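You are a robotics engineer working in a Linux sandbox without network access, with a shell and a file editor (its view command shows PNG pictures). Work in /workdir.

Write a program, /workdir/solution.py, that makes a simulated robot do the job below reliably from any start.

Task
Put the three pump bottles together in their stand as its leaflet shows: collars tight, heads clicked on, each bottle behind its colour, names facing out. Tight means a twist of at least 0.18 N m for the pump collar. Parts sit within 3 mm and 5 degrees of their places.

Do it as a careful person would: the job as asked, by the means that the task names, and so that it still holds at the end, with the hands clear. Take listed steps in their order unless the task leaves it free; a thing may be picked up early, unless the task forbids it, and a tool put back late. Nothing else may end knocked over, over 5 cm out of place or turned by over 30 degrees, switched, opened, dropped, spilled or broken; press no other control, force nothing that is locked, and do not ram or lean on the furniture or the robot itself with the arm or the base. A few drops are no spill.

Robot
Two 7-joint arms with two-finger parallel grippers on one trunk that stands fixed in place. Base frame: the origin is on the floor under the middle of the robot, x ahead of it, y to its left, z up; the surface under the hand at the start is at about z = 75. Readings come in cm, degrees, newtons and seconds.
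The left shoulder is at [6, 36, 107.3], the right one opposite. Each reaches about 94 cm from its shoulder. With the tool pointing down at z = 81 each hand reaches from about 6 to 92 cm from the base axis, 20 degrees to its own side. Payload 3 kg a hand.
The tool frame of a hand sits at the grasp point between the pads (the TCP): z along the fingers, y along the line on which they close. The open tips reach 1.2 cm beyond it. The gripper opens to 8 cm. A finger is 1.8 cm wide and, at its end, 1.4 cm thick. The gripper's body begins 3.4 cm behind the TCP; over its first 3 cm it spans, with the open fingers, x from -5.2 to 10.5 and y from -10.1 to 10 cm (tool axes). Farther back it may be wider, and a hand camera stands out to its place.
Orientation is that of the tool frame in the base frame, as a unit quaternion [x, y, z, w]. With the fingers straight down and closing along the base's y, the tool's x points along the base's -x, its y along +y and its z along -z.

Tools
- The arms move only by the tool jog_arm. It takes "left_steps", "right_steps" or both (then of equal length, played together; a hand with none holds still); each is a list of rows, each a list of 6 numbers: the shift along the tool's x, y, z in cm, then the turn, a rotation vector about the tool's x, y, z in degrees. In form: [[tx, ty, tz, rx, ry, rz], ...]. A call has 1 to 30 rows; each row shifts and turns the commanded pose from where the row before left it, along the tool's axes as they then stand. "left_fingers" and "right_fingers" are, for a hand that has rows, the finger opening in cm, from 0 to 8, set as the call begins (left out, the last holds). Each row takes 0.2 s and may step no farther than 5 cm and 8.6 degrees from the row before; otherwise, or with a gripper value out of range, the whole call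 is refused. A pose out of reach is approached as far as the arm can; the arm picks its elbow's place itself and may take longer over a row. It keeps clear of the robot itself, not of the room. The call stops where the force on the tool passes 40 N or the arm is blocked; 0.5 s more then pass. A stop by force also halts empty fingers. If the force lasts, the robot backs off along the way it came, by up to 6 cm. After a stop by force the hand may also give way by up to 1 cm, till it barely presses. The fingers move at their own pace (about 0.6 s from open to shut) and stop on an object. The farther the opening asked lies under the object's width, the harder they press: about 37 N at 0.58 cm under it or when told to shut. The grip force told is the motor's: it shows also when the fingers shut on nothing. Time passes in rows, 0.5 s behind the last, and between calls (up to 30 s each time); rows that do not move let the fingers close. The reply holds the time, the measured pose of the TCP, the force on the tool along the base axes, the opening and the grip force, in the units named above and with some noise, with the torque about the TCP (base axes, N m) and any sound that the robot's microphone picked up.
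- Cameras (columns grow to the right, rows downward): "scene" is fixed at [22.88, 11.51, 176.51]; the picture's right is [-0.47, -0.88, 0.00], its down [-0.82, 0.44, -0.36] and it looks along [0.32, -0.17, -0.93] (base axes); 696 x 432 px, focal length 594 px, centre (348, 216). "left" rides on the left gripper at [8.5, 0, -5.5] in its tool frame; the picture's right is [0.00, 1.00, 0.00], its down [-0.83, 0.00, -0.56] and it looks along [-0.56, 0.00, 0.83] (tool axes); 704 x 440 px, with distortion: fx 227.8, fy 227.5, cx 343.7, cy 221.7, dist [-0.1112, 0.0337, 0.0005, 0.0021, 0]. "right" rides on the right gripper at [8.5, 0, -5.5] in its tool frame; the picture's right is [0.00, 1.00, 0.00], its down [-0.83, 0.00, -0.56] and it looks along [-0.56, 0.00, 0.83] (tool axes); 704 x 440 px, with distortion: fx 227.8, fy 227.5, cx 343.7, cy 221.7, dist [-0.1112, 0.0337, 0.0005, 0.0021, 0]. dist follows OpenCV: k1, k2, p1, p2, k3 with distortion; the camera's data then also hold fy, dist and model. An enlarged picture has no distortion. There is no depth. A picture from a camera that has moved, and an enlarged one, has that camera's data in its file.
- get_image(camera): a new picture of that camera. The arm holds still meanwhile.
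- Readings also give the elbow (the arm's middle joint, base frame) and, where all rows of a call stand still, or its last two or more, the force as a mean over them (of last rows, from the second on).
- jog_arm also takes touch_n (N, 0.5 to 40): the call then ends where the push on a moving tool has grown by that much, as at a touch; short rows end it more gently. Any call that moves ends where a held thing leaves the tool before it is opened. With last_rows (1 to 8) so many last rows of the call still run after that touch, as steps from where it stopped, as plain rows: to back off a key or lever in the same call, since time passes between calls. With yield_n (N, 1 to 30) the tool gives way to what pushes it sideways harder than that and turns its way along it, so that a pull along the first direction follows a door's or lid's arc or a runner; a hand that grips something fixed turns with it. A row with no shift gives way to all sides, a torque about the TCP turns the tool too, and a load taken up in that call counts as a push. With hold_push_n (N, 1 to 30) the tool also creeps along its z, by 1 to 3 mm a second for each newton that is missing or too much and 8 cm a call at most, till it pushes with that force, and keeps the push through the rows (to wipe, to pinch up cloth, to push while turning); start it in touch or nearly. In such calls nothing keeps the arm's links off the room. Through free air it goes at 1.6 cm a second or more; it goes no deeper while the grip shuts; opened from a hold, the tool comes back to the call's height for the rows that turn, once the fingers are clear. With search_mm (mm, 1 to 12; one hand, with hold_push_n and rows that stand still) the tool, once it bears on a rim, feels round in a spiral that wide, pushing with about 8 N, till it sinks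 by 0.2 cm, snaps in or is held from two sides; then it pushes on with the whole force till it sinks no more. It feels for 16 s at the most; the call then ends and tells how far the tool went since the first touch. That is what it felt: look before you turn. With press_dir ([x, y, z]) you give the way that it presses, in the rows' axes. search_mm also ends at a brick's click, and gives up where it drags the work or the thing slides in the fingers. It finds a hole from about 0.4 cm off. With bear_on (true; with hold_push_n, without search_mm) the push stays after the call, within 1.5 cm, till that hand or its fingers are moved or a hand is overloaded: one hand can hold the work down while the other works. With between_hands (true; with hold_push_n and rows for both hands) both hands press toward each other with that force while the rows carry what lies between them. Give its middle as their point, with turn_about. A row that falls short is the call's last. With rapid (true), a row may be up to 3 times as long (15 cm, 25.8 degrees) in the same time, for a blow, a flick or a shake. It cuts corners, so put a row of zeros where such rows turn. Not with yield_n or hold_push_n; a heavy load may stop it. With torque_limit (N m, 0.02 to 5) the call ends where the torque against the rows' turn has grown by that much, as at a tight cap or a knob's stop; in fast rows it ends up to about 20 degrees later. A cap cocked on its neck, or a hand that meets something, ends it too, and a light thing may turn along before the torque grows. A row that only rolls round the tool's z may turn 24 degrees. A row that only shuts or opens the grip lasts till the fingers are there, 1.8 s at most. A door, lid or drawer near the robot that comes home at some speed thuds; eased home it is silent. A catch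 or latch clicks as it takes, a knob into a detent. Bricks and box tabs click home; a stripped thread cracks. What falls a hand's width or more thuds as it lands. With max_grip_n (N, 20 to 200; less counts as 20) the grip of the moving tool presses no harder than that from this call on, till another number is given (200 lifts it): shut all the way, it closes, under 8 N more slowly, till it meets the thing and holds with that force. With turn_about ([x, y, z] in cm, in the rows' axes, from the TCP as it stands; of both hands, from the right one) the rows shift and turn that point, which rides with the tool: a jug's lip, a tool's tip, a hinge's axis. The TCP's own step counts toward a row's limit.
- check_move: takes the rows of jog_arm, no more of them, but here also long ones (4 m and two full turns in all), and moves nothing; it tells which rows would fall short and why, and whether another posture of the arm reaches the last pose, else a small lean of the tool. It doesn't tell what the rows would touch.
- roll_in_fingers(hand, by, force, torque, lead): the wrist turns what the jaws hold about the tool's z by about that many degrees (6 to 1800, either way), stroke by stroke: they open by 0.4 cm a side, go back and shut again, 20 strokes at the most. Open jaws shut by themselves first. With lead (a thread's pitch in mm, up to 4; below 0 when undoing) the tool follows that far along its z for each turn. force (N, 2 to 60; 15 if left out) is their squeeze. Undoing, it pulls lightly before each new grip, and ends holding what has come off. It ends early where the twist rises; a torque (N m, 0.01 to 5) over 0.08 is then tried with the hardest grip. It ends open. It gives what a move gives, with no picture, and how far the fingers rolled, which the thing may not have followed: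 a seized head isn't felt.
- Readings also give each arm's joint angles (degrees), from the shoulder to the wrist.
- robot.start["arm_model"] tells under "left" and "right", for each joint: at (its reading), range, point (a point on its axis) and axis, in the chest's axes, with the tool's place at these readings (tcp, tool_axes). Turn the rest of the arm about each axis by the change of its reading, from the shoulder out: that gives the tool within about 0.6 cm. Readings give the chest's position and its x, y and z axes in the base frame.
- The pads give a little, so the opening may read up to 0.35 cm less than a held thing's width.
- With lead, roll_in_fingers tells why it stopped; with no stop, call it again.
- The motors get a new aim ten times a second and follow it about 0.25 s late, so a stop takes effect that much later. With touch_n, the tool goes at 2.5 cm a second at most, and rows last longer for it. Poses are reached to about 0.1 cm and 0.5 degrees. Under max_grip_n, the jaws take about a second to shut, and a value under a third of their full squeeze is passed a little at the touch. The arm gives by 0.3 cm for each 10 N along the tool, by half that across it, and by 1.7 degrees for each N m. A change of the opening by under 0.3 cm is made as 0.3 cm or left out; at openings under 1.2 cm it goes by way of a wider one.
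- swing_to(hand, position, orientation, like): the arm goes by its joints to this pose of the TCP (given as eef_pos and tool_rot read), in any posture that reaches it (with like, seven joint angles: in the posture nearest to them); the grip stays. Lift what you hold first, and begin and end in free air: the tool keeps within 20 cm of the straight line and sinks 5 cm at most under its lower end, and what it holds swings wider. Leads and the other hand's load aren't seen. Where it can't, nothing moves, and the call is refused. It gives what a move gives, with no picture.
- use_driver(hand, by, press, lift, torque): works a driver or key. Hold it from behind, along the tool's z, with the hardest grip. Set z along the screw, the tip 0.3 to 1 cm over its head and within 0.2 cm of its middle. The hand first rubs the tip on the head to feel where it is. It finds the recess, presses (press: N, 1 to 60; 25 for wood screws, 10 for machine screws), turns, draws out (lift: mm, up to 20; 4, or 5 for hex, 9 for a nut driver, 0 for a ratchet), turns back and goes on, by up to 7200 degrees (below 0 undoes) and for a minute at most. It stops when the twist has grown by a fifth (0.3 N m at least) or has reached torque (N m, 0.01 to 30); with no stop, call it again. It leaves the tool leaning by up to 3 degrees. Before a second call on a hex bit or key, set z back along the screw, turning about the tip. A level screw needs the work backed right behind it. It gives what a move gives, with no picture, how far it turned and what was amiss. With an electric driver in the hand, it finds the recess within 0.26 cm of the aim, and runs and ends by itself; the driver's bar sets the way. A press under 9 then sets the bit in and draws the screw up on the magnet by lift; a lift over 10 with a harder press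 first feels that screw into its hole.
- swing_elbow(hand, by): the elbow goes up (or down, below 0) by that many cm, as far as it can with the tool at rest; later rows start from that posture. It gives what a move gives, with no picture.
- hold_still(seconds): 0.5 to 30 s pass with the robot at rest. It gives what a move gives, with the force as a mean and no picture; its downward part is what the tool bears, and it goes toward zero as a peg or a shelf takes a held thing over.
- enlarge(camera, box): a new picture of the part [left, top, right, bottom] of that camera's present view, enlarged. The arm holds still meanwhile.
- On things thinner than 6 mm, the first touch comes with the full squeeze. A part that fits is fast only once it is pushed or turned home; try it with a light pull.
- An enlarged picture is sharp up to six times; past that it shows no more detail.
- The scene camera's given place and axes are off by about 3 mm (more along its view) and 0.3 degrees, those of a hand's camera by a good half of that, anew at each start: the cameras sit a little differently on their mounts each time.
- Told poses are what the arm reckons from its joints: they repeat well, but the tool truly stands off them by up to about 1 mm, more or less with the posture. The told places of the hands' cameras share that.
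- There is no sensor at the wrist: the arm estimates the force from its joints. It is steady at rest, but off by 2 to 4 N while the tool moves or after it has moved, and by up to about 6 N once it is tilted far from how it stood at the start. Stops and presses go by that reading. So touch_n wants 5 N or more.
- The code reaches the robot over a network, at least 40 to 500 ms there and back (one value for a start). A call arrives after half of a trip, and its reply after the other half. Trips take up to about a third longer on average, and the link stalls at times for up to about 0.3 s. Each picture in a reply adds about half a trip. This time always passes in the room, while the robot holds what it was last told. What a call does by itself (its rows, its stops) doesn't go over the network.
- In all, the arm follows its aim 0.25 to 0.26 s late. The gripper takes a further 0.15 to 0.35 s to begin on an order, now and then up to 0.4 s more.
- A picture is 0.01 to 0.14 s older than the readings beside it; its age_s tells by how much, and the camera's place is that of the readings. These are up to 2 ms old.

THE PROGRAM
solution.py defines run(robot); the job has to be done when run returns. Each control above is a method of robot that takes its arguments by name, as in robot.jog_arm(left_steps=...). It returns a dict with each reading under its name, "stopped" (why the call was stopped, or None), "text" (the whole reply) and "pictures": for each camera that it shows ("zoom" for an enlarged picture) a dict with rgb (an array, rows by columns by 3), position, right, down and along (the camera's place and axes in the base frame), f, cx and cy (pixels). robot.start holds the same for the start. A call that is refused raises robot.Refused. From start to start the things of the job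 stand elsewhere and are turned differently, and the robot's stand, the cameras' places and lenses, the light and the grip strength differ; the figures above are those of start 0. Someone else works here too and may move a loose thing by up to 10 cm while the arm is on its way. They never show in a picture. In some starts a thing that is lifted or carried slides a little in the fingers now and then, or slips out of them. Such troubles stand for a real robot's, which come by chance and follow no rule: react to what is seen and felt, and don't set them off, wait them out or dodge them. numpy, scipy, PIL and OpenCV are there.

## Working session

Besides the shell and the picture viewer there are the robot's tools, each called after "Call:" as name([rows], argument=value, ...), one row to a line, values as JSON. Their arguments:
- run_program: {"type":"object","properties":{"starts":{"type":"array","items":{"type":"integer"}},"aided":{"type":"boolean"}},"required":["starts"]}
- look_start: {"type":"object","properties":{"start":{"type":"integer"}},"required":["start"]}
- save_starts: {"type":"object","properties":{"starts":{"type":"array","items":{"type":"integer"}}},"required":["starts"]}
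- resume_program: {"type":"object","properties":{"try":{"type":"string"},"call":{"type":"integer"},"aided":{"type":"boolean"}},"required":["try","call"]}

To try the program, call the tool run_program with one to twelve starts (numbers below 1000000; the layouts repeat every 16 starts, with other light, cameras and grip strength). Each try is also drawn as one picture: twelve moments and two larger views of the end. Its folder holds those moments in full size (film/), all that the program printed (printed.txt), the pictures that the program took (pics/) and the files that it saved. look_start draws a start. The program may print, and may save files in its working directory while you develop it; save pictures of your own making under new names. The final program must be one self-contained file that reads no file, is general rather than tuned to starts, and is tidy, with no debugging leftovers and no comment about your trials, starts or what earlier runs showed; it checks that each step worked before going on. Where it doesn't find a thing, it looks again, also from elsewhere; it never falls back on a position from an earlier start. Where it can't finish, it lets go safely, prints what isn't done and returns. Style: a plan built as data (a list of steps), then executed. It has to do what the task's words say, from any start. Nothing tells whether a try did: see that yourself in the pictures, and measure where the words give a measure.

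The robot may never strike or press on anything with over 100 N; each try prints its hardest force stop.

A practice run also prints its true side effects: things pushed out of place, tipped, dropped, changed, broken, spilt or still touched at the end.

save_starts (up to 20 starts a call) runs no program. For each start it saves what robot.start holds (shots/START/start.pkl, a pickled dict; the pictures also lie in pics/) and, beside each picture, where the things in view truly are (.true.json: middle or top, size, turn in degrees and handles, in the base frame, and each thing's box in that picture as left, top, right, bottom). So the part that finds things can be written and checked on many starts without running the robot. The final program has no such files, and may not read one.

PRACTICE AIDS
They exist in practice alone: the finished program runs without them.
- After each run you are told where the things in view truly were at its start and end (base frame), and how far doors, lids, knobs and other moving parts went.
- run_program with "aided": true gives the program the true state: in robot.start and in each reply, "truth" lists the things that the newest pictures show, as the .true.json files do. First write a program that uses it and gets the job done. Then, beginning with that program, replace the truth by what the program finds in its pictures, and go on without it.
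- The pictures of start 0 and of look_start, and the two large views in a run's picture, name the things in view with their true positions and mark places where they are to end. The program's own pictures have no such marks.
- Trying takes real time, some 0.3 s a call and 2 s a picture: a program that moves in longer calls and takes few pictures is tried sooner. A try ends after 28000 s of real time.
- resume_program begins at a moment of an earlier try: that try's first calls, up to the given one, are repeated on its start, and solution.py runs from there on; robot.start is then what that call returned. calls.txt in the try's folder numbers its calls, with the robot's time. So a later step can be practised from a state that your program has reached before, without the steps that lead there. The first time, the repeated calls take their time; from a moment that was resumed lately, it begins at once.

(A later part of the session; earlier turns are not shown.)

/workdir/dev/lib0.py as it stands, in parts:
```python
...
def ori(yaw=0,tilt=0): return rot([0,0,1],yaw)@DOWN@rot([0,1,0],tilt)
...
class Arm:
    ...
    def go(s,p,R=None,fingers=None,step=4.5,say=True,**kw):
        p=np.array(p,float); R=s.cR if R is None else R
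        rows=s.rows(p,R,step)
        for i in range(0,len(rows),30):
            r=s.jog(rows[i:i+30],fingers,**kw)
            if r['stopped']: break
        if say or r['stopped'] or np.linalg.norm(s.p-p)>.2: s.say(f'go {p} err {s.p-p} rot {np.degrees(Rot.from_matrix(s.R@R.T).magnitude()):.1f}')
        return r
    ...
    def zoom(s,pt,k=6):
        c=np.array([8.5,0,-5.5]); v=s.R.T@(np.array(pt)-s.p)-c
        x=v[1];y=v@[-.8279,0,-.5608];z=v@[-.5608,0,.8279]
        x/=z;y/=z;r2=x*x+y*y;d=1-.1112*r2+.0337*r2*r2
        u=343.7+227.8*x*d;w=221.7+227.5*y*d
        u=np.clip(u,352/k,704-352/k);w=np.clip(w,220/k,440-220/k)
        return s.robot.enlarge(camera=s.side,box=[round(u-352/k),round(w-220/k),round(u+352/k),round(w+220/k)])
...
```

View /workdir/v/a.png

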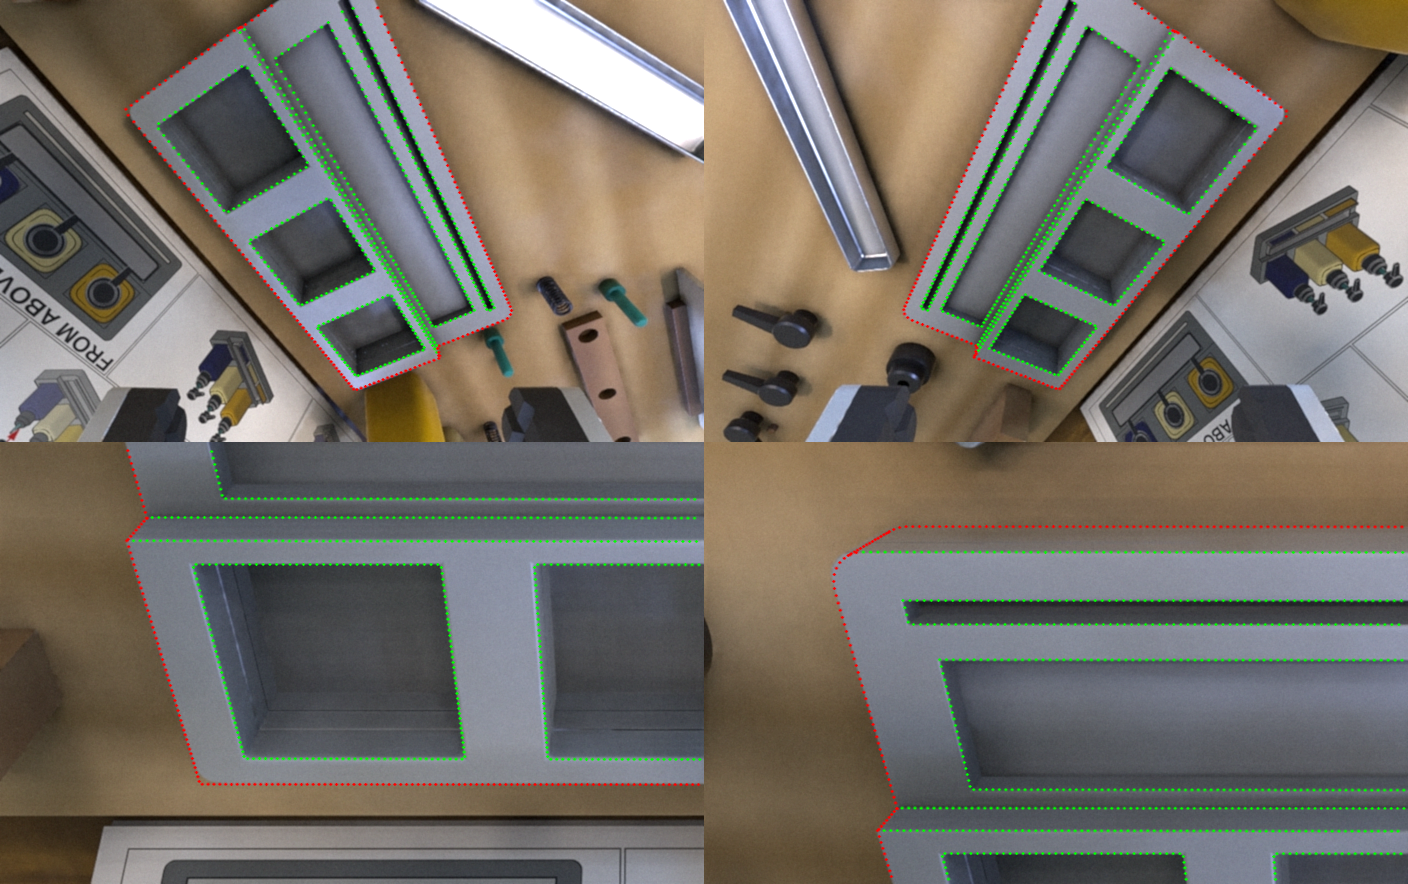

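```bash
cd /workdir && ls -la . src dev runs && cat src/10_geometry.py && cat src/30_vision.py
```

```text
.:
total 48
drwxr-xr-x  9 agent agent 4096 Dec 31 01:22 .
drwxr-xr-x 22 root  root  4096 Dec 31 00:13 ..
drwxr-xr-x  2 agent agent 4096 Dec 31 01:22 dev
-rwxr-xr-x  1 agent agent  312 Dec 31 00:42 lg.sh
-rw-r--r--  1 agent agent  704 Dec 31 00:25 mont.py
drwxr-xr-x  2 agent agent 4096 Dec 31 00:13 pics
drwxr-xr-x 14 agent agent 4096 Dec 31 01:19 runs
drwxr-xr-x 18 agent agent 4096 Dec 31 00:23 shots
-rw-r--r--  1 agent agent 4029 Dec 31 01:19 solution.py
drwxr-xr-x  2 agent agent 4096 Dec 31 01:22 src
drwxr-xr-x  3 agent agent 4096 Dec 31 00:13 start0
drwxr-xr-x  2 agent agent 4096 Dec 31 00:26 v

dev:
total 44
drwxr-xr-x 2 agent agent 4096 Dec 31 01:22 .
drwxr-xr-x 9 agent agent 4096 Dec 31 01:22 ..
-rw-r--r-- 1 agent agent 1158 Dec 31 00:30 cam0.py
-rw-r--r-- 1 agent agent 1990 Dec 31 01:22 dimfit.py
-rw-r--r-- 1 agent agent  938 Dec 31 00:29 e1.py
-rw-r--r-- 1 agent agent 1720 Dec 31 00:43 e2.py
-rw-r--r-- 1 agent agent  728 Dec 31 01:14 e3.py
-rw-r--r-- 1 agent agent  598 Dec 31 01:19 e4.py
-rw-r--r-- 1 agent agent 1099 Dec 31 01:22 fit_stand.py
-rw-r--r-- 1 agent agent 3431 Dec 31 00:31 lib0.py
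-rw-r--r-- 1 agent agent 1373 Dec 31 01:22 tools.py

runs:
total 56
drwxr-xr-x 14 agent agent 4096 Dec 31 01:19 .
drwxr-xr-x  9 agent agent 4096 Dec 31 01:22 ..
drwxr-xr-x  4 agent agent 4096 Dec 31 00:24 002_start4
drwxr-xr-x  4 agent agent 4096 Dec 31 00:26 003_start8
drwxr-xr-x  4 agent agent 4096 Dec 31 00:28 004_start0
drwxr-xr-x  4 agent agent 4096 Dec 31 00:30 005_start0
drwxr-xr-x  4 agent agent 4096 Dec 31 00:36 006_start8
drwxr-xr-x  4 agent agent 4096 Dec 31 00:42 007_start8
drwxr-xr-x  4 agent agent 4096 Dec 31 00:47 008_start2
drwxr-xr-x  4 agent agent 4096 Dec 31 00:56 009_start2
drwxr-xr-x  4 agent agent 4096 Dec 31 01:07 010_start2
drwxr-xr-x  4 agent agent 4096 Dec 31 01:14 011_start2
drwxr-xr-x  4 agent agent 4096 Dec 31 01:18 012_start2
drwxr-xr-x  4 agent agent 4096 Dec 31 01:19 013_start8

src:
total 28
drwxr-xr-x 2 agent agent 4096 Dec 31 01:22 .
drwxr-xr-x 9 agent agent 4096 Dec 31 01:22 ..
-rw-r--r-- 1 agent agent 6842 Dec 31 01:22 10_geometry.py
-rw-r--r-- 1 agent agent 9927 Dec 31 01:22 30_vision.py
import math
from dataclasses import dataclass, field

import cv2
import numpy as np
from scipy.ndimage import map_coordinates
from scipy.spatial import ConvexHull
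from scipy.spatial.transform import Rotation

X, Y, Z = np.eye(3)


# ---------------------------------------------------------------- poses

def unit(v):
    v = np.asarray(v, float)
    return v / np.maximum(np.linalg.norm(v, axis=-1, keepdims=True), 1e-12)


def turn(axis, degrees):
    return Rotation.from_rotvec(math.radians(degrees) * unit(axis)).as_matrix()


def wrap(degrees, period=360.0):
    return (degrees + period / 2) % period - period / 2


def angle_between(a, b):
    return math.degrees(math.acos(np.clip(unit(a) @ unit(b), -1, 1)))


class Pose:
    """A place p and an orientation R; poses chain with @."""

    def __init__(self, p=(0, 0, 0), R=None):
        self.p = np.array(p, float)
        self.R = np.eye(3) if R is None else np.array(R, float)

    def __matmul__(self, other):
        return Pose(self.p + self.R @ other.p, self.R @ other.R)

    def __call__(self, points):
        return np.asarray(points, float) @ self.R.T + self.p

    def inverse(self):
        return Pose(-self.R.T @ self.p, self.R.T)

    def shifted(self, by):
        return Pose(self.p + by, self.R)

    def turned(self, axis, degrees, about=None):
        about = self.p if about is None else about
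        Q = turn(axis, degrees)
        return Pose(about + Q @ (self.p - about), Q @ self.R)

    def toward(self, other, share):
        swing = Rotation.from_matrix(self.R.T @ other.R).as_rotvec()
        return Pose(self.p + share * (other.p - self.p), self.R @ Rotation.from_rotvec(share * swing).as_matrix())

    def gap(self, other):
        """Distance in cm and angle in degrees to another pose."""
        cosine = (np.trace(self.R.T @ other.R) - 1) / 2
        return float(np.linalg.norm(other.p - self.p)), math.degrees(math.acos(np.clip(cosine, -1, 1)))

    @property
    def yaw(self):
        return math.degrees(math.atan2(self.R[1, 0] - self.R[0, 1], self.R[0, 0] + self.R[1, 1]))

    @property
    def lean(self):
        return angle_between(self.R[:, 2], Z)


# ---------------------------------------------------------------- shapes

def ring(a, b, r, z, x=0.0, y=0.0):
    """A level rectangle of half sizes a, b with corners rounded by r."""
    steps = 1 if r == 0 else 10
    points = []
    for quarter, (sx, sy) in enumerate(((1, 1), (-1, 1), (-1, -1), (1, -1))):
        for t in (quarter + np.linspace(0, 1, steps + 1)[:steps + (r > 0)]) * math.pi / 2:
            points.append((x + sx * (a - r) + r * math.cos(t), y + sy * (b - r) + r * math.sin(t), z))
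    points = np.array(points)
    return points[np.linalg.norm(points - np.roll(points, 1, 0), axis=1) > 1e-6]


def disc(r, z):
    return ring(r, r, r, z)


def along(corners, spacing):
    """Evenly spaced points on an open polyline, with their directions."""
    lengths = np.linalg.norm(np.diff(corners, axis=0), axis=1)
    ends = np.cumsum(lengths)
    count = max(1, round(ends[-1] / spacing))
    s = (np.arange(count) + 0.5) * ends[-1] / count
    i = np.searchsorted(ends, s)
    directions = (corners[i + 1] - corners[i]) / lengths[i, None]
    return corners[i + 1] - directions * (ends[i] - s)[:, None], directions


class Solid:
    """The convex hull of some rings; those named in `creases` show as edges even inside the outline."""

    def __init__(self, *rings, creases=None):
        self.rings = rings
        self.creases = range(len(rings)) if creases is None else creases
        self.points = np.vstack(rings)
        self.ring_of = np.concatenate([np.full(len(r), k) for k, r in enumerate(rings)])
        self.planes = np.unique(ConvexHull(self.points).equations.round(6), axis=0)

    def outside(self, points):
        """About how far each point lies outside (below zero: inside)."""
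        return (points @ self.planes[:, :3].T + self.planes[:, 3]).max(axis=1)

    def crossing(self, points, directions, grow):
        """Where rays enter and leave the solid, grown by a skin."""
        height = points @ self.planes[:, :3].T + self.planes[:, 3] - grow
        rate = directions @ self.planes[:, :3].T
        t = -height / np.where(np.abs(rate) < 1e-9, 1e-9, rate)
        entering = rate <= -1e-9
        return np.maximum(np.where(entering, t, 0).max(axis=1), 0), np.where(entering, np.inf, t).min(axis=1)


def box(x0, x1, y0, y1, z0, z1, r=0.0, creases=None):
    middle = ((x0 + x1) / 2, (y0 + y1) / 2)
    return Solid(*(ring((x1 - x0) / 2, (y1 - y0) / 2, r, z, *middle) for z in (z0, z1)), creases=creases)


def lathe(*profile, creases=None):
    return Solid(*(disc(r, z) for r, z in profile), creases=creases)


class Shape:
    """Convex solids less convex holes, with printed lines (marks) on them."""

    def __init__(self, solids, holes=(), marks=()):
        self.solids, self.holes, self.marks = list(solids), list(holes), list(marks)
        self.points = np.vstack([s.points for s in self.solids])
        self.low, self.high = self.points.min(axis=0), self.points.max(axis=0)
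        self.middle = (self.low + self.high) / 2
        self.radius = float(np.linalg.norm(self.points - self.middle, axis=1).max())
        self._skin = None

    def hides(self, points, eye):
        """Which points the shape hides from an eye (all in the shape's frame)."""
        directions = unit(eye - points)
        holes = [h.crossing(points, directions, 0.03) for h in self.holes]
        hidden = np.zeros(len(points), bool)
        for solid in self.solids:
            enter, leave = solid.crossing(points, directions, -0.012)
            blocked = leave > enter + 0.01
            for hole_enter, hole_leave in holes:
                blocked &= ~((hole_enter <= enter + 1e-6) & (hole_leave >= leave))
            hidden |= blocked
        return hidden

    def outside(self, points):
        distance = np.min([s.outside(points) for s in self.solids], axis=0)
        for hole in self.holes:
            distance = np.maximum(distance, -hole.outside(points))
        return distance

    @property
    def skin(self):
        """Points spread over the surface, for clearance tests."""
        if self._skin is None:
            spacing, layers = 0.5 + self.radius / 25, []
            for solid in self.solids:
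                for a, b in zip(solid.rings, solid.rings[1:]):
                    count = math.ceil(np.linalg.norm(a - b, axis=1).max() / spacing)
                    for share in np.linspace(0, 1, count + 1):
                        between = a + share * (b - a)
                        layers.append(along(np.vstack([between, between[:1]]), spacing)[0])
                        if len(a) == 4:
                            layers.append(between)
            self._skin = np.vstack(layers)
        return self._skin


# ---------------------------------------------------------------- pictures and model fitting

class View:
    """An undistorted picture with its camera; `screens` are (shape, pose) pairs that block the sight."""

    def __init__(self, picture, error=None, screens=()):
        self.rgb = np.asarray(picture["rgb"], np.float32)
        u, _, v = np.linalg.svd(np.column_stack([picture[k] for k in ("right", "down", "along")]))
        self.told = Pose(picture["position"], u @ v)
        self.camera = self.told if error is None else self.told @ error
        self.f = float(picture["f"])
        self.centre = np.array([picture["cx"], picture["cy"]], float) - 0.5
        self.size = np.array(self.rgb.shape[1::-1])
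        self.screens = list(screens)
        self._smooth, self._tensor = {}, {}

    def project(self, points):
        local = (np.asarray(points, float) - self.camera.p) @ self.camera.R
        return local[..., :2] / np.maximum(local[..., 2:], 0.5) * self.f + self.centre

    def rays(self, pixels):
        flat = (np.asarray(pixels, float) - self.centre) / self.f
        return unit(np.concatenate([flat, np.ones(flat.shape[:-1] + (1,))], axis=-1)) @ self.camera.R.T

    def on_level(self, pixels, z):
        rays = self.rays(pixels)
        return self.camera.p + rays * ((z - self.camera.p[2]) / np.minimum(rays[..., 2:], -0.05))

    def scale(self, point):
        """Pixels per cm at a point."""
        return self.f / max((point - self.camera.p) @ self.camera.R[:, 2], 1.0)

    def shows(self, points, border=3):
        pixels = self.project(points)
        seen = np.all((pixels >= border) & (pixels <= self.size - 1 - border), axis=-1)
        seen &= (points - self.camera.p) @ self.camera.R[:, 2] > 1
        for shape, pose in self.screens:
            back = pose.inverse()
            seen &= ~shape.hides(back(points), back(self.camera.p))
        return seen

    def smooth(self, blur):
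        if blur not in self._smooth:
            self._smooth[blur] = cv2.GaussianBlur(self.rgb, (0, 0), blur)
        return self._smooth[blur]

    def colours(self, pixels, blur=1.0):
        image, where = self.smooth(blur), np.moveaxis(np.asarray(pixels)[..., ::-1], -1, 0)
        return np.stack([map_coordinates(image[..., c], where, order=1, mode="nearest") for c in range(3)], axis=-1)

    def tensor(self, blur):
        """Per pixel, the three terms that give the squared relative contrast in any direction."""
        if blur not in self._tensor:
            image = self.smooth(blur)
            level = (image.mean(axis=2, keepdims=True) + 25) * 8 / math.hypot(blur, 1)
            gx, gy = (cv2.Sobel(image, cv2.CV_32F, *d) / level for d in ((1, 0), (0, 1)))
            self._tensor[blur] = np.stack([(gx * gx).mean(2), (gx * gy).mean(2), (gy * gy).mean(2)], axis=-1)
        return self._tensor[blur]

    def mask(self, shape, pose):
        mask = np.zeros(self.size[::-1], np.uint8)
        for solid in shape.solids:
            points = pose(solid.points)
            points = points[(points - self.camera.p) @ self.camera.R[:, 2] > 0.5]
            if len(points) > 2:
                cv2.fillConvexPoly(mask, cv2.convexHull((self.project(points) * 16).round().astype(np.int32)), 1, shift=4)
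        return mask


@dataclass
class Edges:
    """Sample points on the edges of a shape that a view should show."""
    local: np.ndarray
    pixels: np.ndarray
    normals: np.ndarray
    outline: np.ndarray


def edges_of(shape, pose, view, spacing=6.0):
    spacing = max(spacing / view.scale(pose(shape.middle)), shape.radius / 90)
    lines = list(shape.marks)
    for solid in shape.solids + shape.holes:
        lines += [np.vstack([solid.rings[k], solid.rings[k][:1]]) for k in solid.creases]
    for solid in shape.solids:
        hull = cv2.convexHull(view.project(pose(solid.points)).astype(np.float32), returnPoints=False)[:, 0]
        chain = []
        for a, b in zip(hull, np.roll(hull, -1)):
            if solid.ring_of[a] != solid.ring_of[b] or solid.ring_of[a] not in solid.creases:
                chain += [b] if chain else [a, b]
            elif chain:
                lines.append(solid.points[chain])
                chain = []
        if chain:
            lines.append(solid.points[chain])
    local, directions = (np.vstack(part) for part in zip(*(along(line, spacing) for line in lines)))
    keep = view.shows(pose(local)) & ~shape.hides(local, pose.inverse()(view.camera.p))
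    local, directions = local[keep], directions[keep]
    pixels = view.project(pose(local))
    tangents = unit(view.project(pose(local + 0.01 * directions)) - pixels)
    normals = tangents[:, ::-1] * (1, -1)
    mask = view.mask(shape, pose)
    ahead, behind = (mask[tuple((pixels + s * normals).round().astype(int).clip(0, view.size - 1).T[::-1])] for s in (2.5, -2.5))
    normals[ahead > behind] *= -1
    return Edges(local, pixels, normals, ahead != behind)


def contrast(view, pixels, normals, blur):
    """How clearly, from 0 to 1, the picture has an edge of the given direction at each pixel."""
    columns, rows = (np.clip(pixels[..., k].round().astype(int), 0, view.size[k] - 1) for k in (0, 1))
    xx, xy, yy = np.moveaxis(view.tensor(blur)[rows, columns], -1, 0)
    nx, ny = normals[..., 0], normals[..., 1]
    across = np.maximum(xx * nx * nx + 2 * xy * nx * ny + yy * ny * ny, 0)
    strength = np.maximum(np.sqrt(across) - 1.5 * np.sqrt(np.maximum(xx + yy - across, 0)), 0)
    return strength / (strength + 0.04)


def edge_scores(shape, pose, poses, views, blur):
    """The edge support of many poses near one pose."""
    rotations, places = np.array([q.R for q in poses]), np.array([q.p for q in poses])
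    total, weight = np.zeros(len(poses)), 1e-6
    for view in views:
        edges = edges_of(shape, pose, view, spacing=3.0 * blur)
        every = max(1, len(edges.local) // 250)
        weights = np.where(edges.outline[::every], 1.0, 0.6)
        pixels = view.project(edges.local[::every] @ rotations.transpose(0, 2, 1) + places[:, None])
        total += contrast(view, pixels, edges.normals[::every], blur) @ weights
        weight += weights.sum()
    return total / weight


def find_edges(view, edges, reach):
    """Along each normal, the offset in pixels of the most likely edge, and its clarity."""
    blur = 1.0 if reach < 7 else 2.0
    steps = np.arange(-math.ceil(reach) - 2, math.ceil(reach) + 3.0)
    tangents = edges.normals[:, ::-1] * (1, -1)
    line = edges.pixels[:, None] + steps[:, None] * edges.normals[:, None]
    profile = np.mean([view.colours(line + s * tangents[:, None], blur) for s in (-1.5, 0, 1.5)], axis=0)
    slope = np.sqrt(((profile[:, 2:] - profile[:, :-2]) ** 2).mean(axis=2)) / 2
    left, middle, right = slope[:, :-2], slope[:, 1:-1], slope[:, 2:]
    peaks = np.where((middle >= left) & (middle > right), middle, 0)
    best = (peaks * np.exp(-(steps[2:-2] / reach) ** 2)).argmax(axis=1)
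    a, b, c, peak = (part[np.arange(len(best)), best] for part in (left, middle, right, peaks))
    offsets = steps[2:-2][best] + np.clip(0.5 * (a - c) / np.minimum(a - 2 * b + c, -1e-6), -0.5, 0.5)
    strength = np.maximum(peak * math.hypot(blur, 1) - 0.8, 0) / (profile.mean(axis=(1, 2)) + 25)
    return offsets, strength / (strength + 0.04)


def twisted(pose, twist, frame):
    """The pose shifted (cm) and turned (degrees) along the axes of a frame, about its origin."""
    return frame @ Pose(twist[:3], Rotation.from_rotvec(np.radians(twist[3:])).as_matrix()) @ frame.inverse() @ pose


def edge_slopes(view, points, normals, frame):
    """Pixels that edge points move along their normals for each cm and degree of a twist."""
    local = (points - view.camera.p) @ view.camera.R
    depth = local[:, 2:]
    pull = np.hstack([normals, -(normals * local[:, :2]).sum(axis=1, keepdims=True) / depth]) * view.f / depth
    pull = pull @ view.camera.R.T
    return np.hstack([pull @ frame.R, np.radians(np.cross(points - frame.p, pull)) @ frame.R])


def refine(shape, pose, views, spread, frame=None, reaches=(8, 5, 3, 2.5, 2.5)):
    """Fit a pose to the edges in views; `spread` tells how far it may be off in the six ways of `frame`."""
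    frame = frame or Pose(pose(shape.middle))
    stiffness = np.diag(1 / np.maximum(spread, 1e-4) ** 2)
    start, twist = pose, np.zeros(6)
    for reach in reaches:
        slopes, offsets, clarity = [], [], []
        for view in views:
            edges = edges_of(shape, pose, view)
            if len(edges.local):
                offset, clear = find_edges(view, edges, reach)
                slopes.append(edge_slopes(view, pose(edges.local), edges.normals, frame))
                offsets.append(offset)
                clarity.append(clear)
        if not slopes:
            break
        slopes, offsets, clarity = np.vstack(slopes), np.concatenate(offsets), np.concatenate(clarity)
        step = np.zeros(6)
        for _ in range(4):
            weights = 0.2 * clarity / (1 + ((offsets - slopes @ step) / (0.35 * reach)) ** 2)
            weighted = slopes.T * weights
            step = np.linalg.solve(weighted @ slopes + stiffness, weighted @ offsets - stiffness @ twist)
        twist += step
        pose = twisted(start, twist, frame)
    return pose


def support(shape, pose, views):
    """The share of a shape's edges (of its outline, mostly) that the views bear out."""
    total, weight = 0.0, 1e-6
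    for view in views:
        edges = edges_of(shape, pose, view)
        if len(edges.local):
            slack = max(1.0, 0.03 * view.scale(pose(shape.middle)))
            clear = np.max([contrast(view, edges.pixels + s * slack * edges.normals, edges.normals, 1.0)
                            for s in (-1, -0.5, 0, 0.5, 1)], axis=0)
            weights = np.where(edges.outline, 1.0, 0.4)
            total += np.clip(clear / 0.5, 0, 1) @ weights
            weight += weights.sum()
    return total / weight
```

```bash
cd /workdir && cat dev/lib0.py && cat dev/tools.py && cat dev/dimfit.py && cat dev/fit_stand.py && cat lg.sh mont.py
```

```text
import numpy as np, math, sys
from scipy.spatial.transform import Rotation as Rot
sys.stdout=open('log.txt','w',buffering=1)
np.set_printoptions(precision=2, suppress=True, linewidth=150)
DOWN=np.diag([-1.,1.,-1.])
def rot(ax,deg): return Rot.from_rotvec(np.radians(deg)*np.array(ax,float)/np.linalg.norm(ax)).as_matrix()
def ori(yaw=0,tilt=0): return rot([0,0,1],yaw)@DOWN@rot([0,1,0],tilt)
KNOWN=('time_s','left_','right_','chest','left joints','right joints')
def extra(r): return ' | '.join(l for l in r['text'].split('\n') if not l.startswith(KNOWN))
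def things(r,name): return [t for t in r['truth'] if t['name']==name]
def show(r,*names):
    for t in r['truth']:
        if any(n in t['name'] for n in names): print('    ',t['name'],t['centre'],t['yaw'],t['tilt'],t['foot_top_z'])
class Arm:
    def __init__(s,robot,side):
        s.robot=robot; s.side=side; s.take(robot.start); s.sync()
    def sync(s): s.cp=s.p.copy(); s.cR=s.R.copy()
    def take(s,r):
        s.r=r
        s.p=np.array(r[s.side+'_eef_pos']); s.R=Rot.from_quat(r[s.side+'_tool_rot']).as_matrix()
        s.f=np.array(r[s.side+'_wrist_force']); s.w=r[s.side+'_grip_width']; s.q=r[s.side+'_joint angles']
        return r
    def rows(s,p,R,step=4.5,turn=8):
        p0=s.cp; R0=s.cR
        rv=Rot.from_matrix(R0.T@R).as_rotvec()
        n=max(1,math.ceil(np.linalg.norm(p-p0)/step),math.ceil(np.degrees(np.linalg.norm(rv))/turn))
        return [[*map(float,(R0@Rot.from_rotvec(rv*k/n).as_matrix()).T@(p-p0)/n),*map(float,np.degrees(rv)/n)] for k in range(n)]
    def jog(s,rows,fingers=None,**kw):
        a={s.side+'_steps':rows}
        if fingers is not None: a[s.side+'_fingers']=fingers
        r=s.take(s.robot.jog_arm(**a,**kw))
        for w in rows:
            s.cp=s.cp+s.cR@w[:3]; s.cR=s.cR@Rot.from_rotvec(np.radians(w[3:])).as_matrix()
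        if r['stopped'] or 'hold_push_n' in kw or np.linalg.norm(s.cp-s.p)>1: s.sync()
        return r
    def say(s,what): print(s.side[0],s.r['time_s'],what,'p',s.p,'f',s.f,'tq',s.r[s.side+'_torque'],'w',s.w,s.r[s.side+'_finger_force'],s.r['stopped'] or '',extra(s.r))
    def go(s,p,R=None,fingers=None,step=4.5,say=True,**kw):
        p=np.array(p,float); R=s.cR if R is None else R
        rows=s.rows(p,R,step)
        for i in range(0,len(rows),30):
            r=s.jog(rows[i:i+30],fingers,**kw)
            if r['stopped']: break
        if say or r['stopped'] or np.linalg.norm(s.p-p)>.2: s.say(f'go {p} err {s.p-p} rot {np.degrees(Rot.from_matrix(s.R@R.T).magnitude()):.1f}')
        return r
    def up(s,z,**kw): return s.go([*s.cp[:2],z],**kw)
    def grip(s,w,**kw):
        r=s.jog([[0]*6],w,**kw); s.say(f'grip {w}'); return r
    def zoom(s,pt,k=6):
        c=np.array([8.5,0,-5.5]); v=s.R.T@(np.array(pt)-s.p)-c
        x=v[1];y=v@[-.8279,0,-.5608];z=v@[-.5608,0,.8279]
        x/=z;y/=z;r2=x*x+y*y;d=1-.1112*r2+.0337*r2*r2
        u=343.7+227.8*x*d;w=221.7+227.5*y*d
        u=np.clip(u,352/k,704-352/k);w=np.clip(w,220/k,440-220/k)
        return s.robot.enlarge(camera=s.side,box=[round(u-352/k),round(w-220/k),round(u+352/k),round(w+220/k)])
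def szoom(robot,cam,pt,k=6):
    v=np.array(pt)-cam['position']; z=v@cam['along']; u=cam['cx']+cam['f']*(v@cam['right'])/z; w=cam['cy']+cam['f']*(v@cam['down'])/z
    u=np.clip(u,348/k,696-348/k);w=np.clip(w,216/k,432-216/k)
    return robot.enlarge(camera='scene',box=[round(u-348/k),round(w-216/k),round(u+348/k),round(w+216/k)])
import json,glob,os,sys
import numpy as np, cv2
np.set_printoptions(precision=3, suppress=True, linewidth=170)
def load_src(upto=99):
    g={'__name__':'sol'}
    import types; m=types.ModuleType('sol'); sys.modules['sol']=m
    src=''.join(open(f).read() for f in sorted(glob.glob('/workdir/src/*.py')) if int(os.path.basename(f)[:2])<=upto)
    open('/tmp/sol_cat.py','w').write(src)
    exec(compile(src,'/tmp/sol_cat.py','exec'),m.__dict__); return m
def pic(path):
    d=json.load(open(path[:-4]+'.json')); d['rgb']=cv2.imread(path)[...,::-1].copy(); return d
def draw(S,view,items,gain=1.0,up=1):
    im=np.clip(view.rgb[...,::-1]*gain,0,255).astype(np.uint8).copy()
    if up!=1: im=cv2.resize(im,None,fx=up,fy=up,interpolation=cv2.INTER_CUBIC)
    for shape,pose in items:
        e=S.edges_of(shape,pose,view)
        for p,o in zip(e.pixels,e.outline):
            cv2.circle(im,tuple((((p+.5)*up-.5)*16).round().astype(int)),14,(0,0,255) if o else (0,255,0),-1,cv2.LINE_AA,4)
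    return im
def sheet(ims,out,cols=2,scale=1):
    h=max(i.shape[0] for i in ims);w=max(i.shape[1] for i in ims);rows=-(-len(ims)//cols)
    s=np.zeros((h*rows,w*cols,3),np.uint8)
    for k,i in enumerate(ims): s[k//cols*h:k//cols*h+i.shape[0],k%cols*w:k%cols*w+i.shape[1]]=i
    if scale!=1: s=cv2.resize(s,None,fx=scale,fy=scale,interpolation=cv2.INTER_AREA)
    cv2.imwrite(out,s)
from tools import *
from scipy.spatial import cKDTree
from scipy.optimize import least_squares
S=load_src(30)
def T(v): return S.Pose(v[:3],S.Rotation.from_rotvec(np.radians(v[3:6])).as_matrix())
def dimfit(build,p0,sig,views,reaches=(8,5,3,2.5)):
    """build(dict)-> list of (view, shape, pose), sets view.camera"""
    names=list(sig); x=np.array([p0[n] for n in names],float); x0=x.copy(); sg=np.array([sig[n] for n in names])
    def D(x): return {**p0,**dict(zip(names,x))}
    for reach in reaches:
        obs=[]
        for v,sh,po in build(D(x)):
            e=S.edges_of(sh,po,v)
            if len(e.local)==0: obs.append(None); continue
            o,c=S.find_edges(v,e,reach); k=c>.15
            obs.append(((e.pixels+o[:,None]*e.normals)[k],e.normals[k],c[k],e.pixels[k]))
        def res(x):
            out=[]
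            for (v,sh,po),ob in zip(build(D(x)),obs):
                if ob is None: continue
                q,n,c,p=ob
                e=S.edges_of(sh,po,v,spacing=5)
                f=lambda P,N:np.hstack([P,6*(N[:,:1]**2-N[:,1:]**2),12*N[:,:1]*N[:,1:]])
                d,i=cKDTree(f(e.pixels,e.normals)).query(f(p,n))
                out.append(np.where(d<8,((q-e.pixels[i])*e.normals[i]).sum(1)*np.sign((n*e.normals[i]).sum(1)),np.nan))
            return np.concatenate(out)
        c=np.concatenate([o[2] for o in obs if o is not None])
        r=res(x); J=np.column_stack([(res(x+h)-r)/h.max() for h in np.eye(len(x))*np.minimum(sg/10,.01)])
        ok=np.isfinite(r)&np.isfinite(J).all(1)&(np.abs(J).max(1)<400); r=r[ok];J=J[ok];c=c[ok]; st=np.zeros(len(x))
        for _ in range(8):
            w=.2*c/(1+((r+J@st)/(.3*reach))**2); H=(J.T*w)@J+np.diag(1/sg**2)
            st=np.linalg.solve(H,-(J.T*w)@r-(x-x0)/sg**2)
        x=x+st
        print('reach',reach,'n',len(r),'median',np.median(np.abs(r+J@st)).round(3))
    sd=np.sqrt(np.diag(np.linalg.inv(H)))
    print(' '.join(f'{n}={a:.3f}({b:.3f})' for n,a,b in zip(names,x,sd)))
    return D(x)
from dimfit import *
views=[S.View(pic(f'../runs/005_start0/pics/0{k}_zoom.png')) for k in (43,46,50,53,56,57,58,59)]
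def stand(d):
    top=S.box(d['xs'],d['xb'],-d['W'],d['W'],d['zl']-.01,d['zt'],creases=[1])
    base=S.box(d['xf'],d['xb'],-d['W'],d['W'],0,d['zl'],r=.8,creases=[0,1])
    holes=[S.box(-d['a'],d['a'],y-d['a'],y+d['a'],.8,d['zt'],creases=[1]) for y in (-d['P'],0,d['P'])]
    holes+=[S.box(d['r0'],d['r1'],-d['rl'],d['rl'],1.2,d['zl'],creases=[1]),S.box(d['s0'],d['s1'],-d['sl'],d['sl'],.8,d['zl'],creases=[1])]
    return S.Shape([top,base],holes)
p0=dict(xs=-3.25,xb=3.55,W=11.4,zl=2.0,zt=3.2,xf=-8.9,a=2.74,P=7.5,r0=-6.7,r1=-3.7,rl=9.68,s0=-8.0,s1=-7.45,sl=10.15,x=63.8,y=-8.9,z=76.2,yaw=0,c0=0,c1=0,c2=0,c3=0,c4=0,c5=0)
sig={k:.3 for k in p0}; sig['P']=.001; sig['z']=.3
def build(d):
    sh=stand(d);po=T([d['x'],d['y'],d['z'],0,0,d['yaw']]);E=T([d[f'c{k}'] for k in range(6)])
    for v in views: v.camera=v.told@E
    return [(v,sh,po) for v in views]
d=dimfit(build,p0,sig,views,(10,8,5,3,2.5,2.5))
sheet([draw(S,v,[(sh,po)],1.4) for v,sh,po in build(d)][2:6],'../v/a.png')
#!/bin/bash
sed -e 's/the force on the tool changed by as much as was asked/TOUCH/; s/; the commanded pose is now the measured one//; s/ tq \[[^]]*\]//; s/ (left hand)//; s/ (right hand)//; s/[0-9.]* times; it has.*//; s/stops so far.*//; s/; the commanded pose now lies.*//; s/  */ /g' "$1" | cut -c1-${2:-230}
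import sys,glob
from PIL import Image, ImageDraw
def mont(fs,out,cols=2,scale=1.0):
    ims=[Image.open(f).convert('RGB') for f in fs]
    w=int(max(i.width for i in ims)*scale);h=int(max(i.height for i in ims)*scale)
    rows=(len(ims)+cols-1)//cols
    im=Image.new('RGB',(w*cols,h*rows))
    for k,(i,f) in enumerate(zip(ims,fs)):
        if scale!=1: i=i.resize((int(i.width*scale),int(i.height*scale)),Image.LANCZOS)
        im.paste(i,((k%cols)*w,(k//cols)*h))
        ImageDraw.Draw(im).text(((k%cols)*w+3,(k//cols)*h+3),f.split('/')[-1],fill=(255,255,0))
    im.save(out)
if __name__=='__main__':
    out=sys.argv[1];cols=int(sys.argv[2]);sc=float(sys.argv[3])
    mont(sys.argv[4:],out,cols,sc)
```

View /workdir/start0/pics/000_scene.png

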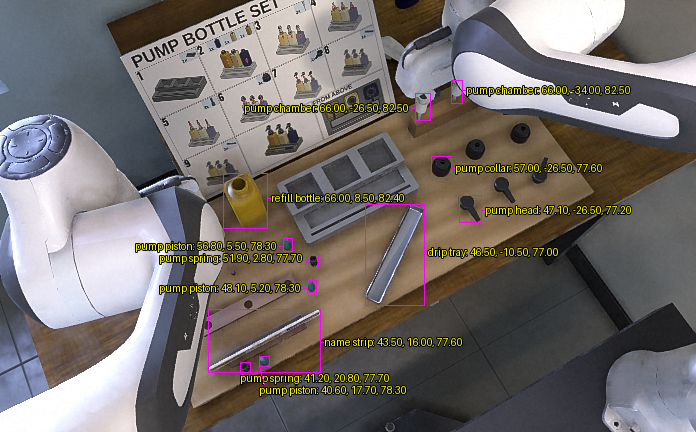

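```bash
cd /workdir && tail -5 runs/012_start2/calls.txt | cut -c1-250; ./lg.sh runs/012_start2/log.txt | tail -12; cat dev/e3.py; python3 -c "
import json,glob
seen={}
for f in sorted(glob.glob('shots/2/pics/*.true.json')):
    d=json.load(open(f))
    for t in (d if isinstance(d,list) else d.get('things',d)):
        seen[(t['name'],tuple(t['centre']))]=t
for k,t in seen.items(): print(t['name'],t['centre'],t.get('size'),t['yaw'],t['tilt'])
"
```

```text
163 290.3 s jog_arm
164 293.0 s jog_arm
165 294.0 s jog_arm
166 294.2 s enlarge
167 294.4 s get_image
[58.83 3.53 94.58] [-0.7 1.6 13.1] heard: snap [('piston', [58.9, 3.5, 91.4], 70.0, 4), ('p head', [57.6, 3.6, 93.6], -90.0, 1)]
[58.84 3.55 94.57] [-1.3 1.3 15.4] [('piston', [58.9, 3.5, 91.4], 70.0, 4), ('p head', [57.6, 3.6, 93.6], -90.0, 1)]
[58.85 3.57 94.57] [-1.6 0.8 17.1] [('piston', [58.9, 3.6, 91.4], 70.0, 4), ('p head', [57.6, 3.7, 93.6], -90.0, 1)]
[58.89 3.57 94.56] [-2.8 1.3 20.3] [('piston', [58.9, 3.6, 91.4], 70.0, 4), ('p head', [57.6, 3.7, 93.6], -90.0, 1)]
[58.87 3.58 94.56] [-2.3 0.8 21.8] [('piston', [58.9, 3.6, 91.4], 70.0, 4), ('p head', [57.6, 3.7, 93.6], -90.0, 1)]
[58.89 3.57 94.55] [-3.1 1.1 25.1] [('piston', [58.9, 3.6, 91.4], 70.0, 4), ('p head', [57.6, 3.7, 93.6], -90.0, 1)]
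[58.9 3.61 94.54] [-2.5 -0.3 26.5] [('piston', [58.9, 3.6, 91.4], 70.0, 5), ('p head', [57.7, 3.7, 93.6], -90.0, 0)]
[59. 3.64 94.48] [-2.7 1.3 28.6] [('piston', [58.9, 3.6, 91.4], 70.0, 5), ('p head', [57.7, 3.7, 93.6], -90.0, 3)]
[58.99 3.64 94.47] [-2.4 1.5 29.9] [('piston', [58.9, 3.6, 91.4], 70.0, 5), ('p head', [57.7, 3.7, 93.6], -90.0, 3)]
r 293.0 grip 4 p [59.01 3.63 94.53] f [0.5 0.7 0.4] w 4.01 0.0 
r 294.0 go [58.89 3.57 99. ] err [-0.13 -0.06 -1.12] rot 0.4 p [58.76 3.51 97.88] f [-0.1 2.2 0.1] w 4.01 0.1 
[('piston', [58.8, 3.5, 91.5], 70.0, 3), ('p head', [57.5, 3.6, 93.6], -90.0, 2)]
def at(r): return [(x['name'][-6:],x['centre'],x['yaw'],x['tilt']) for x in r['truth'] if abs(x['centre'][0]-58.8)<2 and abs(x['centre'][1]-3.5)<1 and x['name'][-4:] in ('head','ston')]
def run(robot):
    r=robot.hold_still(seconds=.5); robot.start.update(r)
    R=Arm(robot,'right'); B=[58.8,3.45]
    R.go([43.5,-21.5,98],ori(),fingers=4); R.up(85); R.zoom([42,-21.5,78],4); R.up(78.3); R.grip(0); R.up(98); show(R.zoom(R.p-[0,0,1],4),'head')
    R.go([*B,98]); R.up(96.0); print(at(R.zoom(R.p-[0,0,1],4)))
    for k in range(22):
        R.jog([[0,0,.15,0,0,0]]+[[0]*6]*2); print(R.p,R.f,extra(R.r),at(R.r))
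        if R.f[2]>30: break
    R.grip(4); R.up(99);  print(at(R.zoom([*B,93],4))); robot.get_image(camera='scene')
refill bottle [61.0, 13.5, 82.4] [5.2, 5.2, 12.4] -90.0 0
pump chamber [61.0, -21.5, 82.5] [2.6, 2.6, 12.6] -90.0 0
pump spring [41.4, 16.6, 77.7] [1.3, 1.2, 3.0] -12.0 0
pump piston [41.1, 26.8, 78.3] [1.4, 1.4, 4.2] 110.0 0
refill bottle [61.0, 21.9, 82.4] [5.2, 5.2, 12.4] -86.0 0
pump chamber [61.0, -29.0, 82.5] [2.6, 2.6, 12.6] -90.0 0
pump spring [52.2, 34.6, 77.7] [1.3, 1.2, 3.0] 128.0 0
pump piston [36.4, 0.7, 78.3] [1.4, 1.4, 4.2] -17.0 0
refill bottle [61.0, 30.3, 82.4] [5.2, 5.2, 12.4] -93.0 0
pump chamber [61.0, -36.5, 82.5] [2.6, 2.6, 12.6] -90.0 0
pump spring [40.1, 35.1, 77.7] [1.3, 1.2, 3.0] -55.0 0
pump piston [53.8, 13.3, 78.3] [1.4, 1.4, 4.2] 70.0 0
drip tray [42.3, -1.3, 77.0] [19.0, 2.8, 1.7] 98.0 0
name strip [38.5, 21.0, 77.6] [20.0, 0.4, 2.8] -90.0 0
pump collar [51.8, -23.3, 77.6] [3.5, 3.5, 2.8] -93.0 0
pump head [42.1, -21.5, 77.2] [2.6, 5.3, 2.1] -90.0 0
```

```bash
cd /workdir && ls runs/012_start2 runs/012_start2/film runs/012_start2/pics | head -60; ls shots/2 shots/2/pics
```

```text
runs/012_start2:
calls.txt
film
film.png
log.txt
pics
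printed.txt
solution.py

runs/012_start2/film:
00_237s.png
01_250s.png
02_250s.png
03_264s.png
04_264s.png
05_278s.png
06_278s.png
07_293s.png
08_293s.png
09_294s.png
10_294s.png
11_295s.png

runs/012_start2/pics:
163_zoom.json
163_zoom.png
168_zoom.json
168_zoom.png
172_zoom.json
172_zoom.png
175_zoom.json
175_zoom.png
203_zoom.json
203_zoom.png
204_scene.json
204_scene.png
shots/2:
pics
start.pkl

shots/2/pics:
000_left.json
000_left.png
000_left.true.json
000_right.json
000_right.png
000_right.true.json
000_scene.json
000_scene.png
000_scene.true.json
```

```bash
cd /workdir && cat > dev/e5.py <<'EOF'
def run(robot):
    r=robot.hold_still(seconds=.5); robot.start.update(r)
    R=Arm(robot,'right'); L=Arm(robot,'left')
    R.go([48,-12,104],ori(0,0),fingers=8)
    R.go([43.5,-13,92],ori(-82,45)); R.zoom([42.3,-1.3,77],2); R.zoom([43.4,-9,77],6)
    R.go([43.5,-13,84],ori(-82,55)); R.zoom([42.3,-1.3,77],1.6); R.zoom([43.4,-9,77],4)
    R.go([43.5,-13,92],ori(-82,45));R.go([45,-5,88],ori(8,10)); R.zoom([42.3,-1.3,77],1.6); R.zoom([43.4,-9,77],5)
    R.go([46,-4,88],ori(0,-15)); R.zoom([54,-4,78],1.6); R.zoom([52,-12,78],5)
    R.go([53,-15,90],ori(-90,50)); R.zoom([53,-4,78],1.6); R.zoom([52,-12,78],5)
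    R.go([50,-24,105],ori(0,0))
    L.go([40,21,90],ori(0,0),fingers=8); L.zoom([38.5,21,77.6],1.6); L.zoom([38.5,29,77.6],5)
    L.go([39,33,88],ori(90,50)); L.zoom([38.5,21,77.6],1.6); L.zoom([38.5,29,77.6],5)
EOF
cat dev/lib0.py dev/e5.py > solution.py
```

```text
(no output)
```

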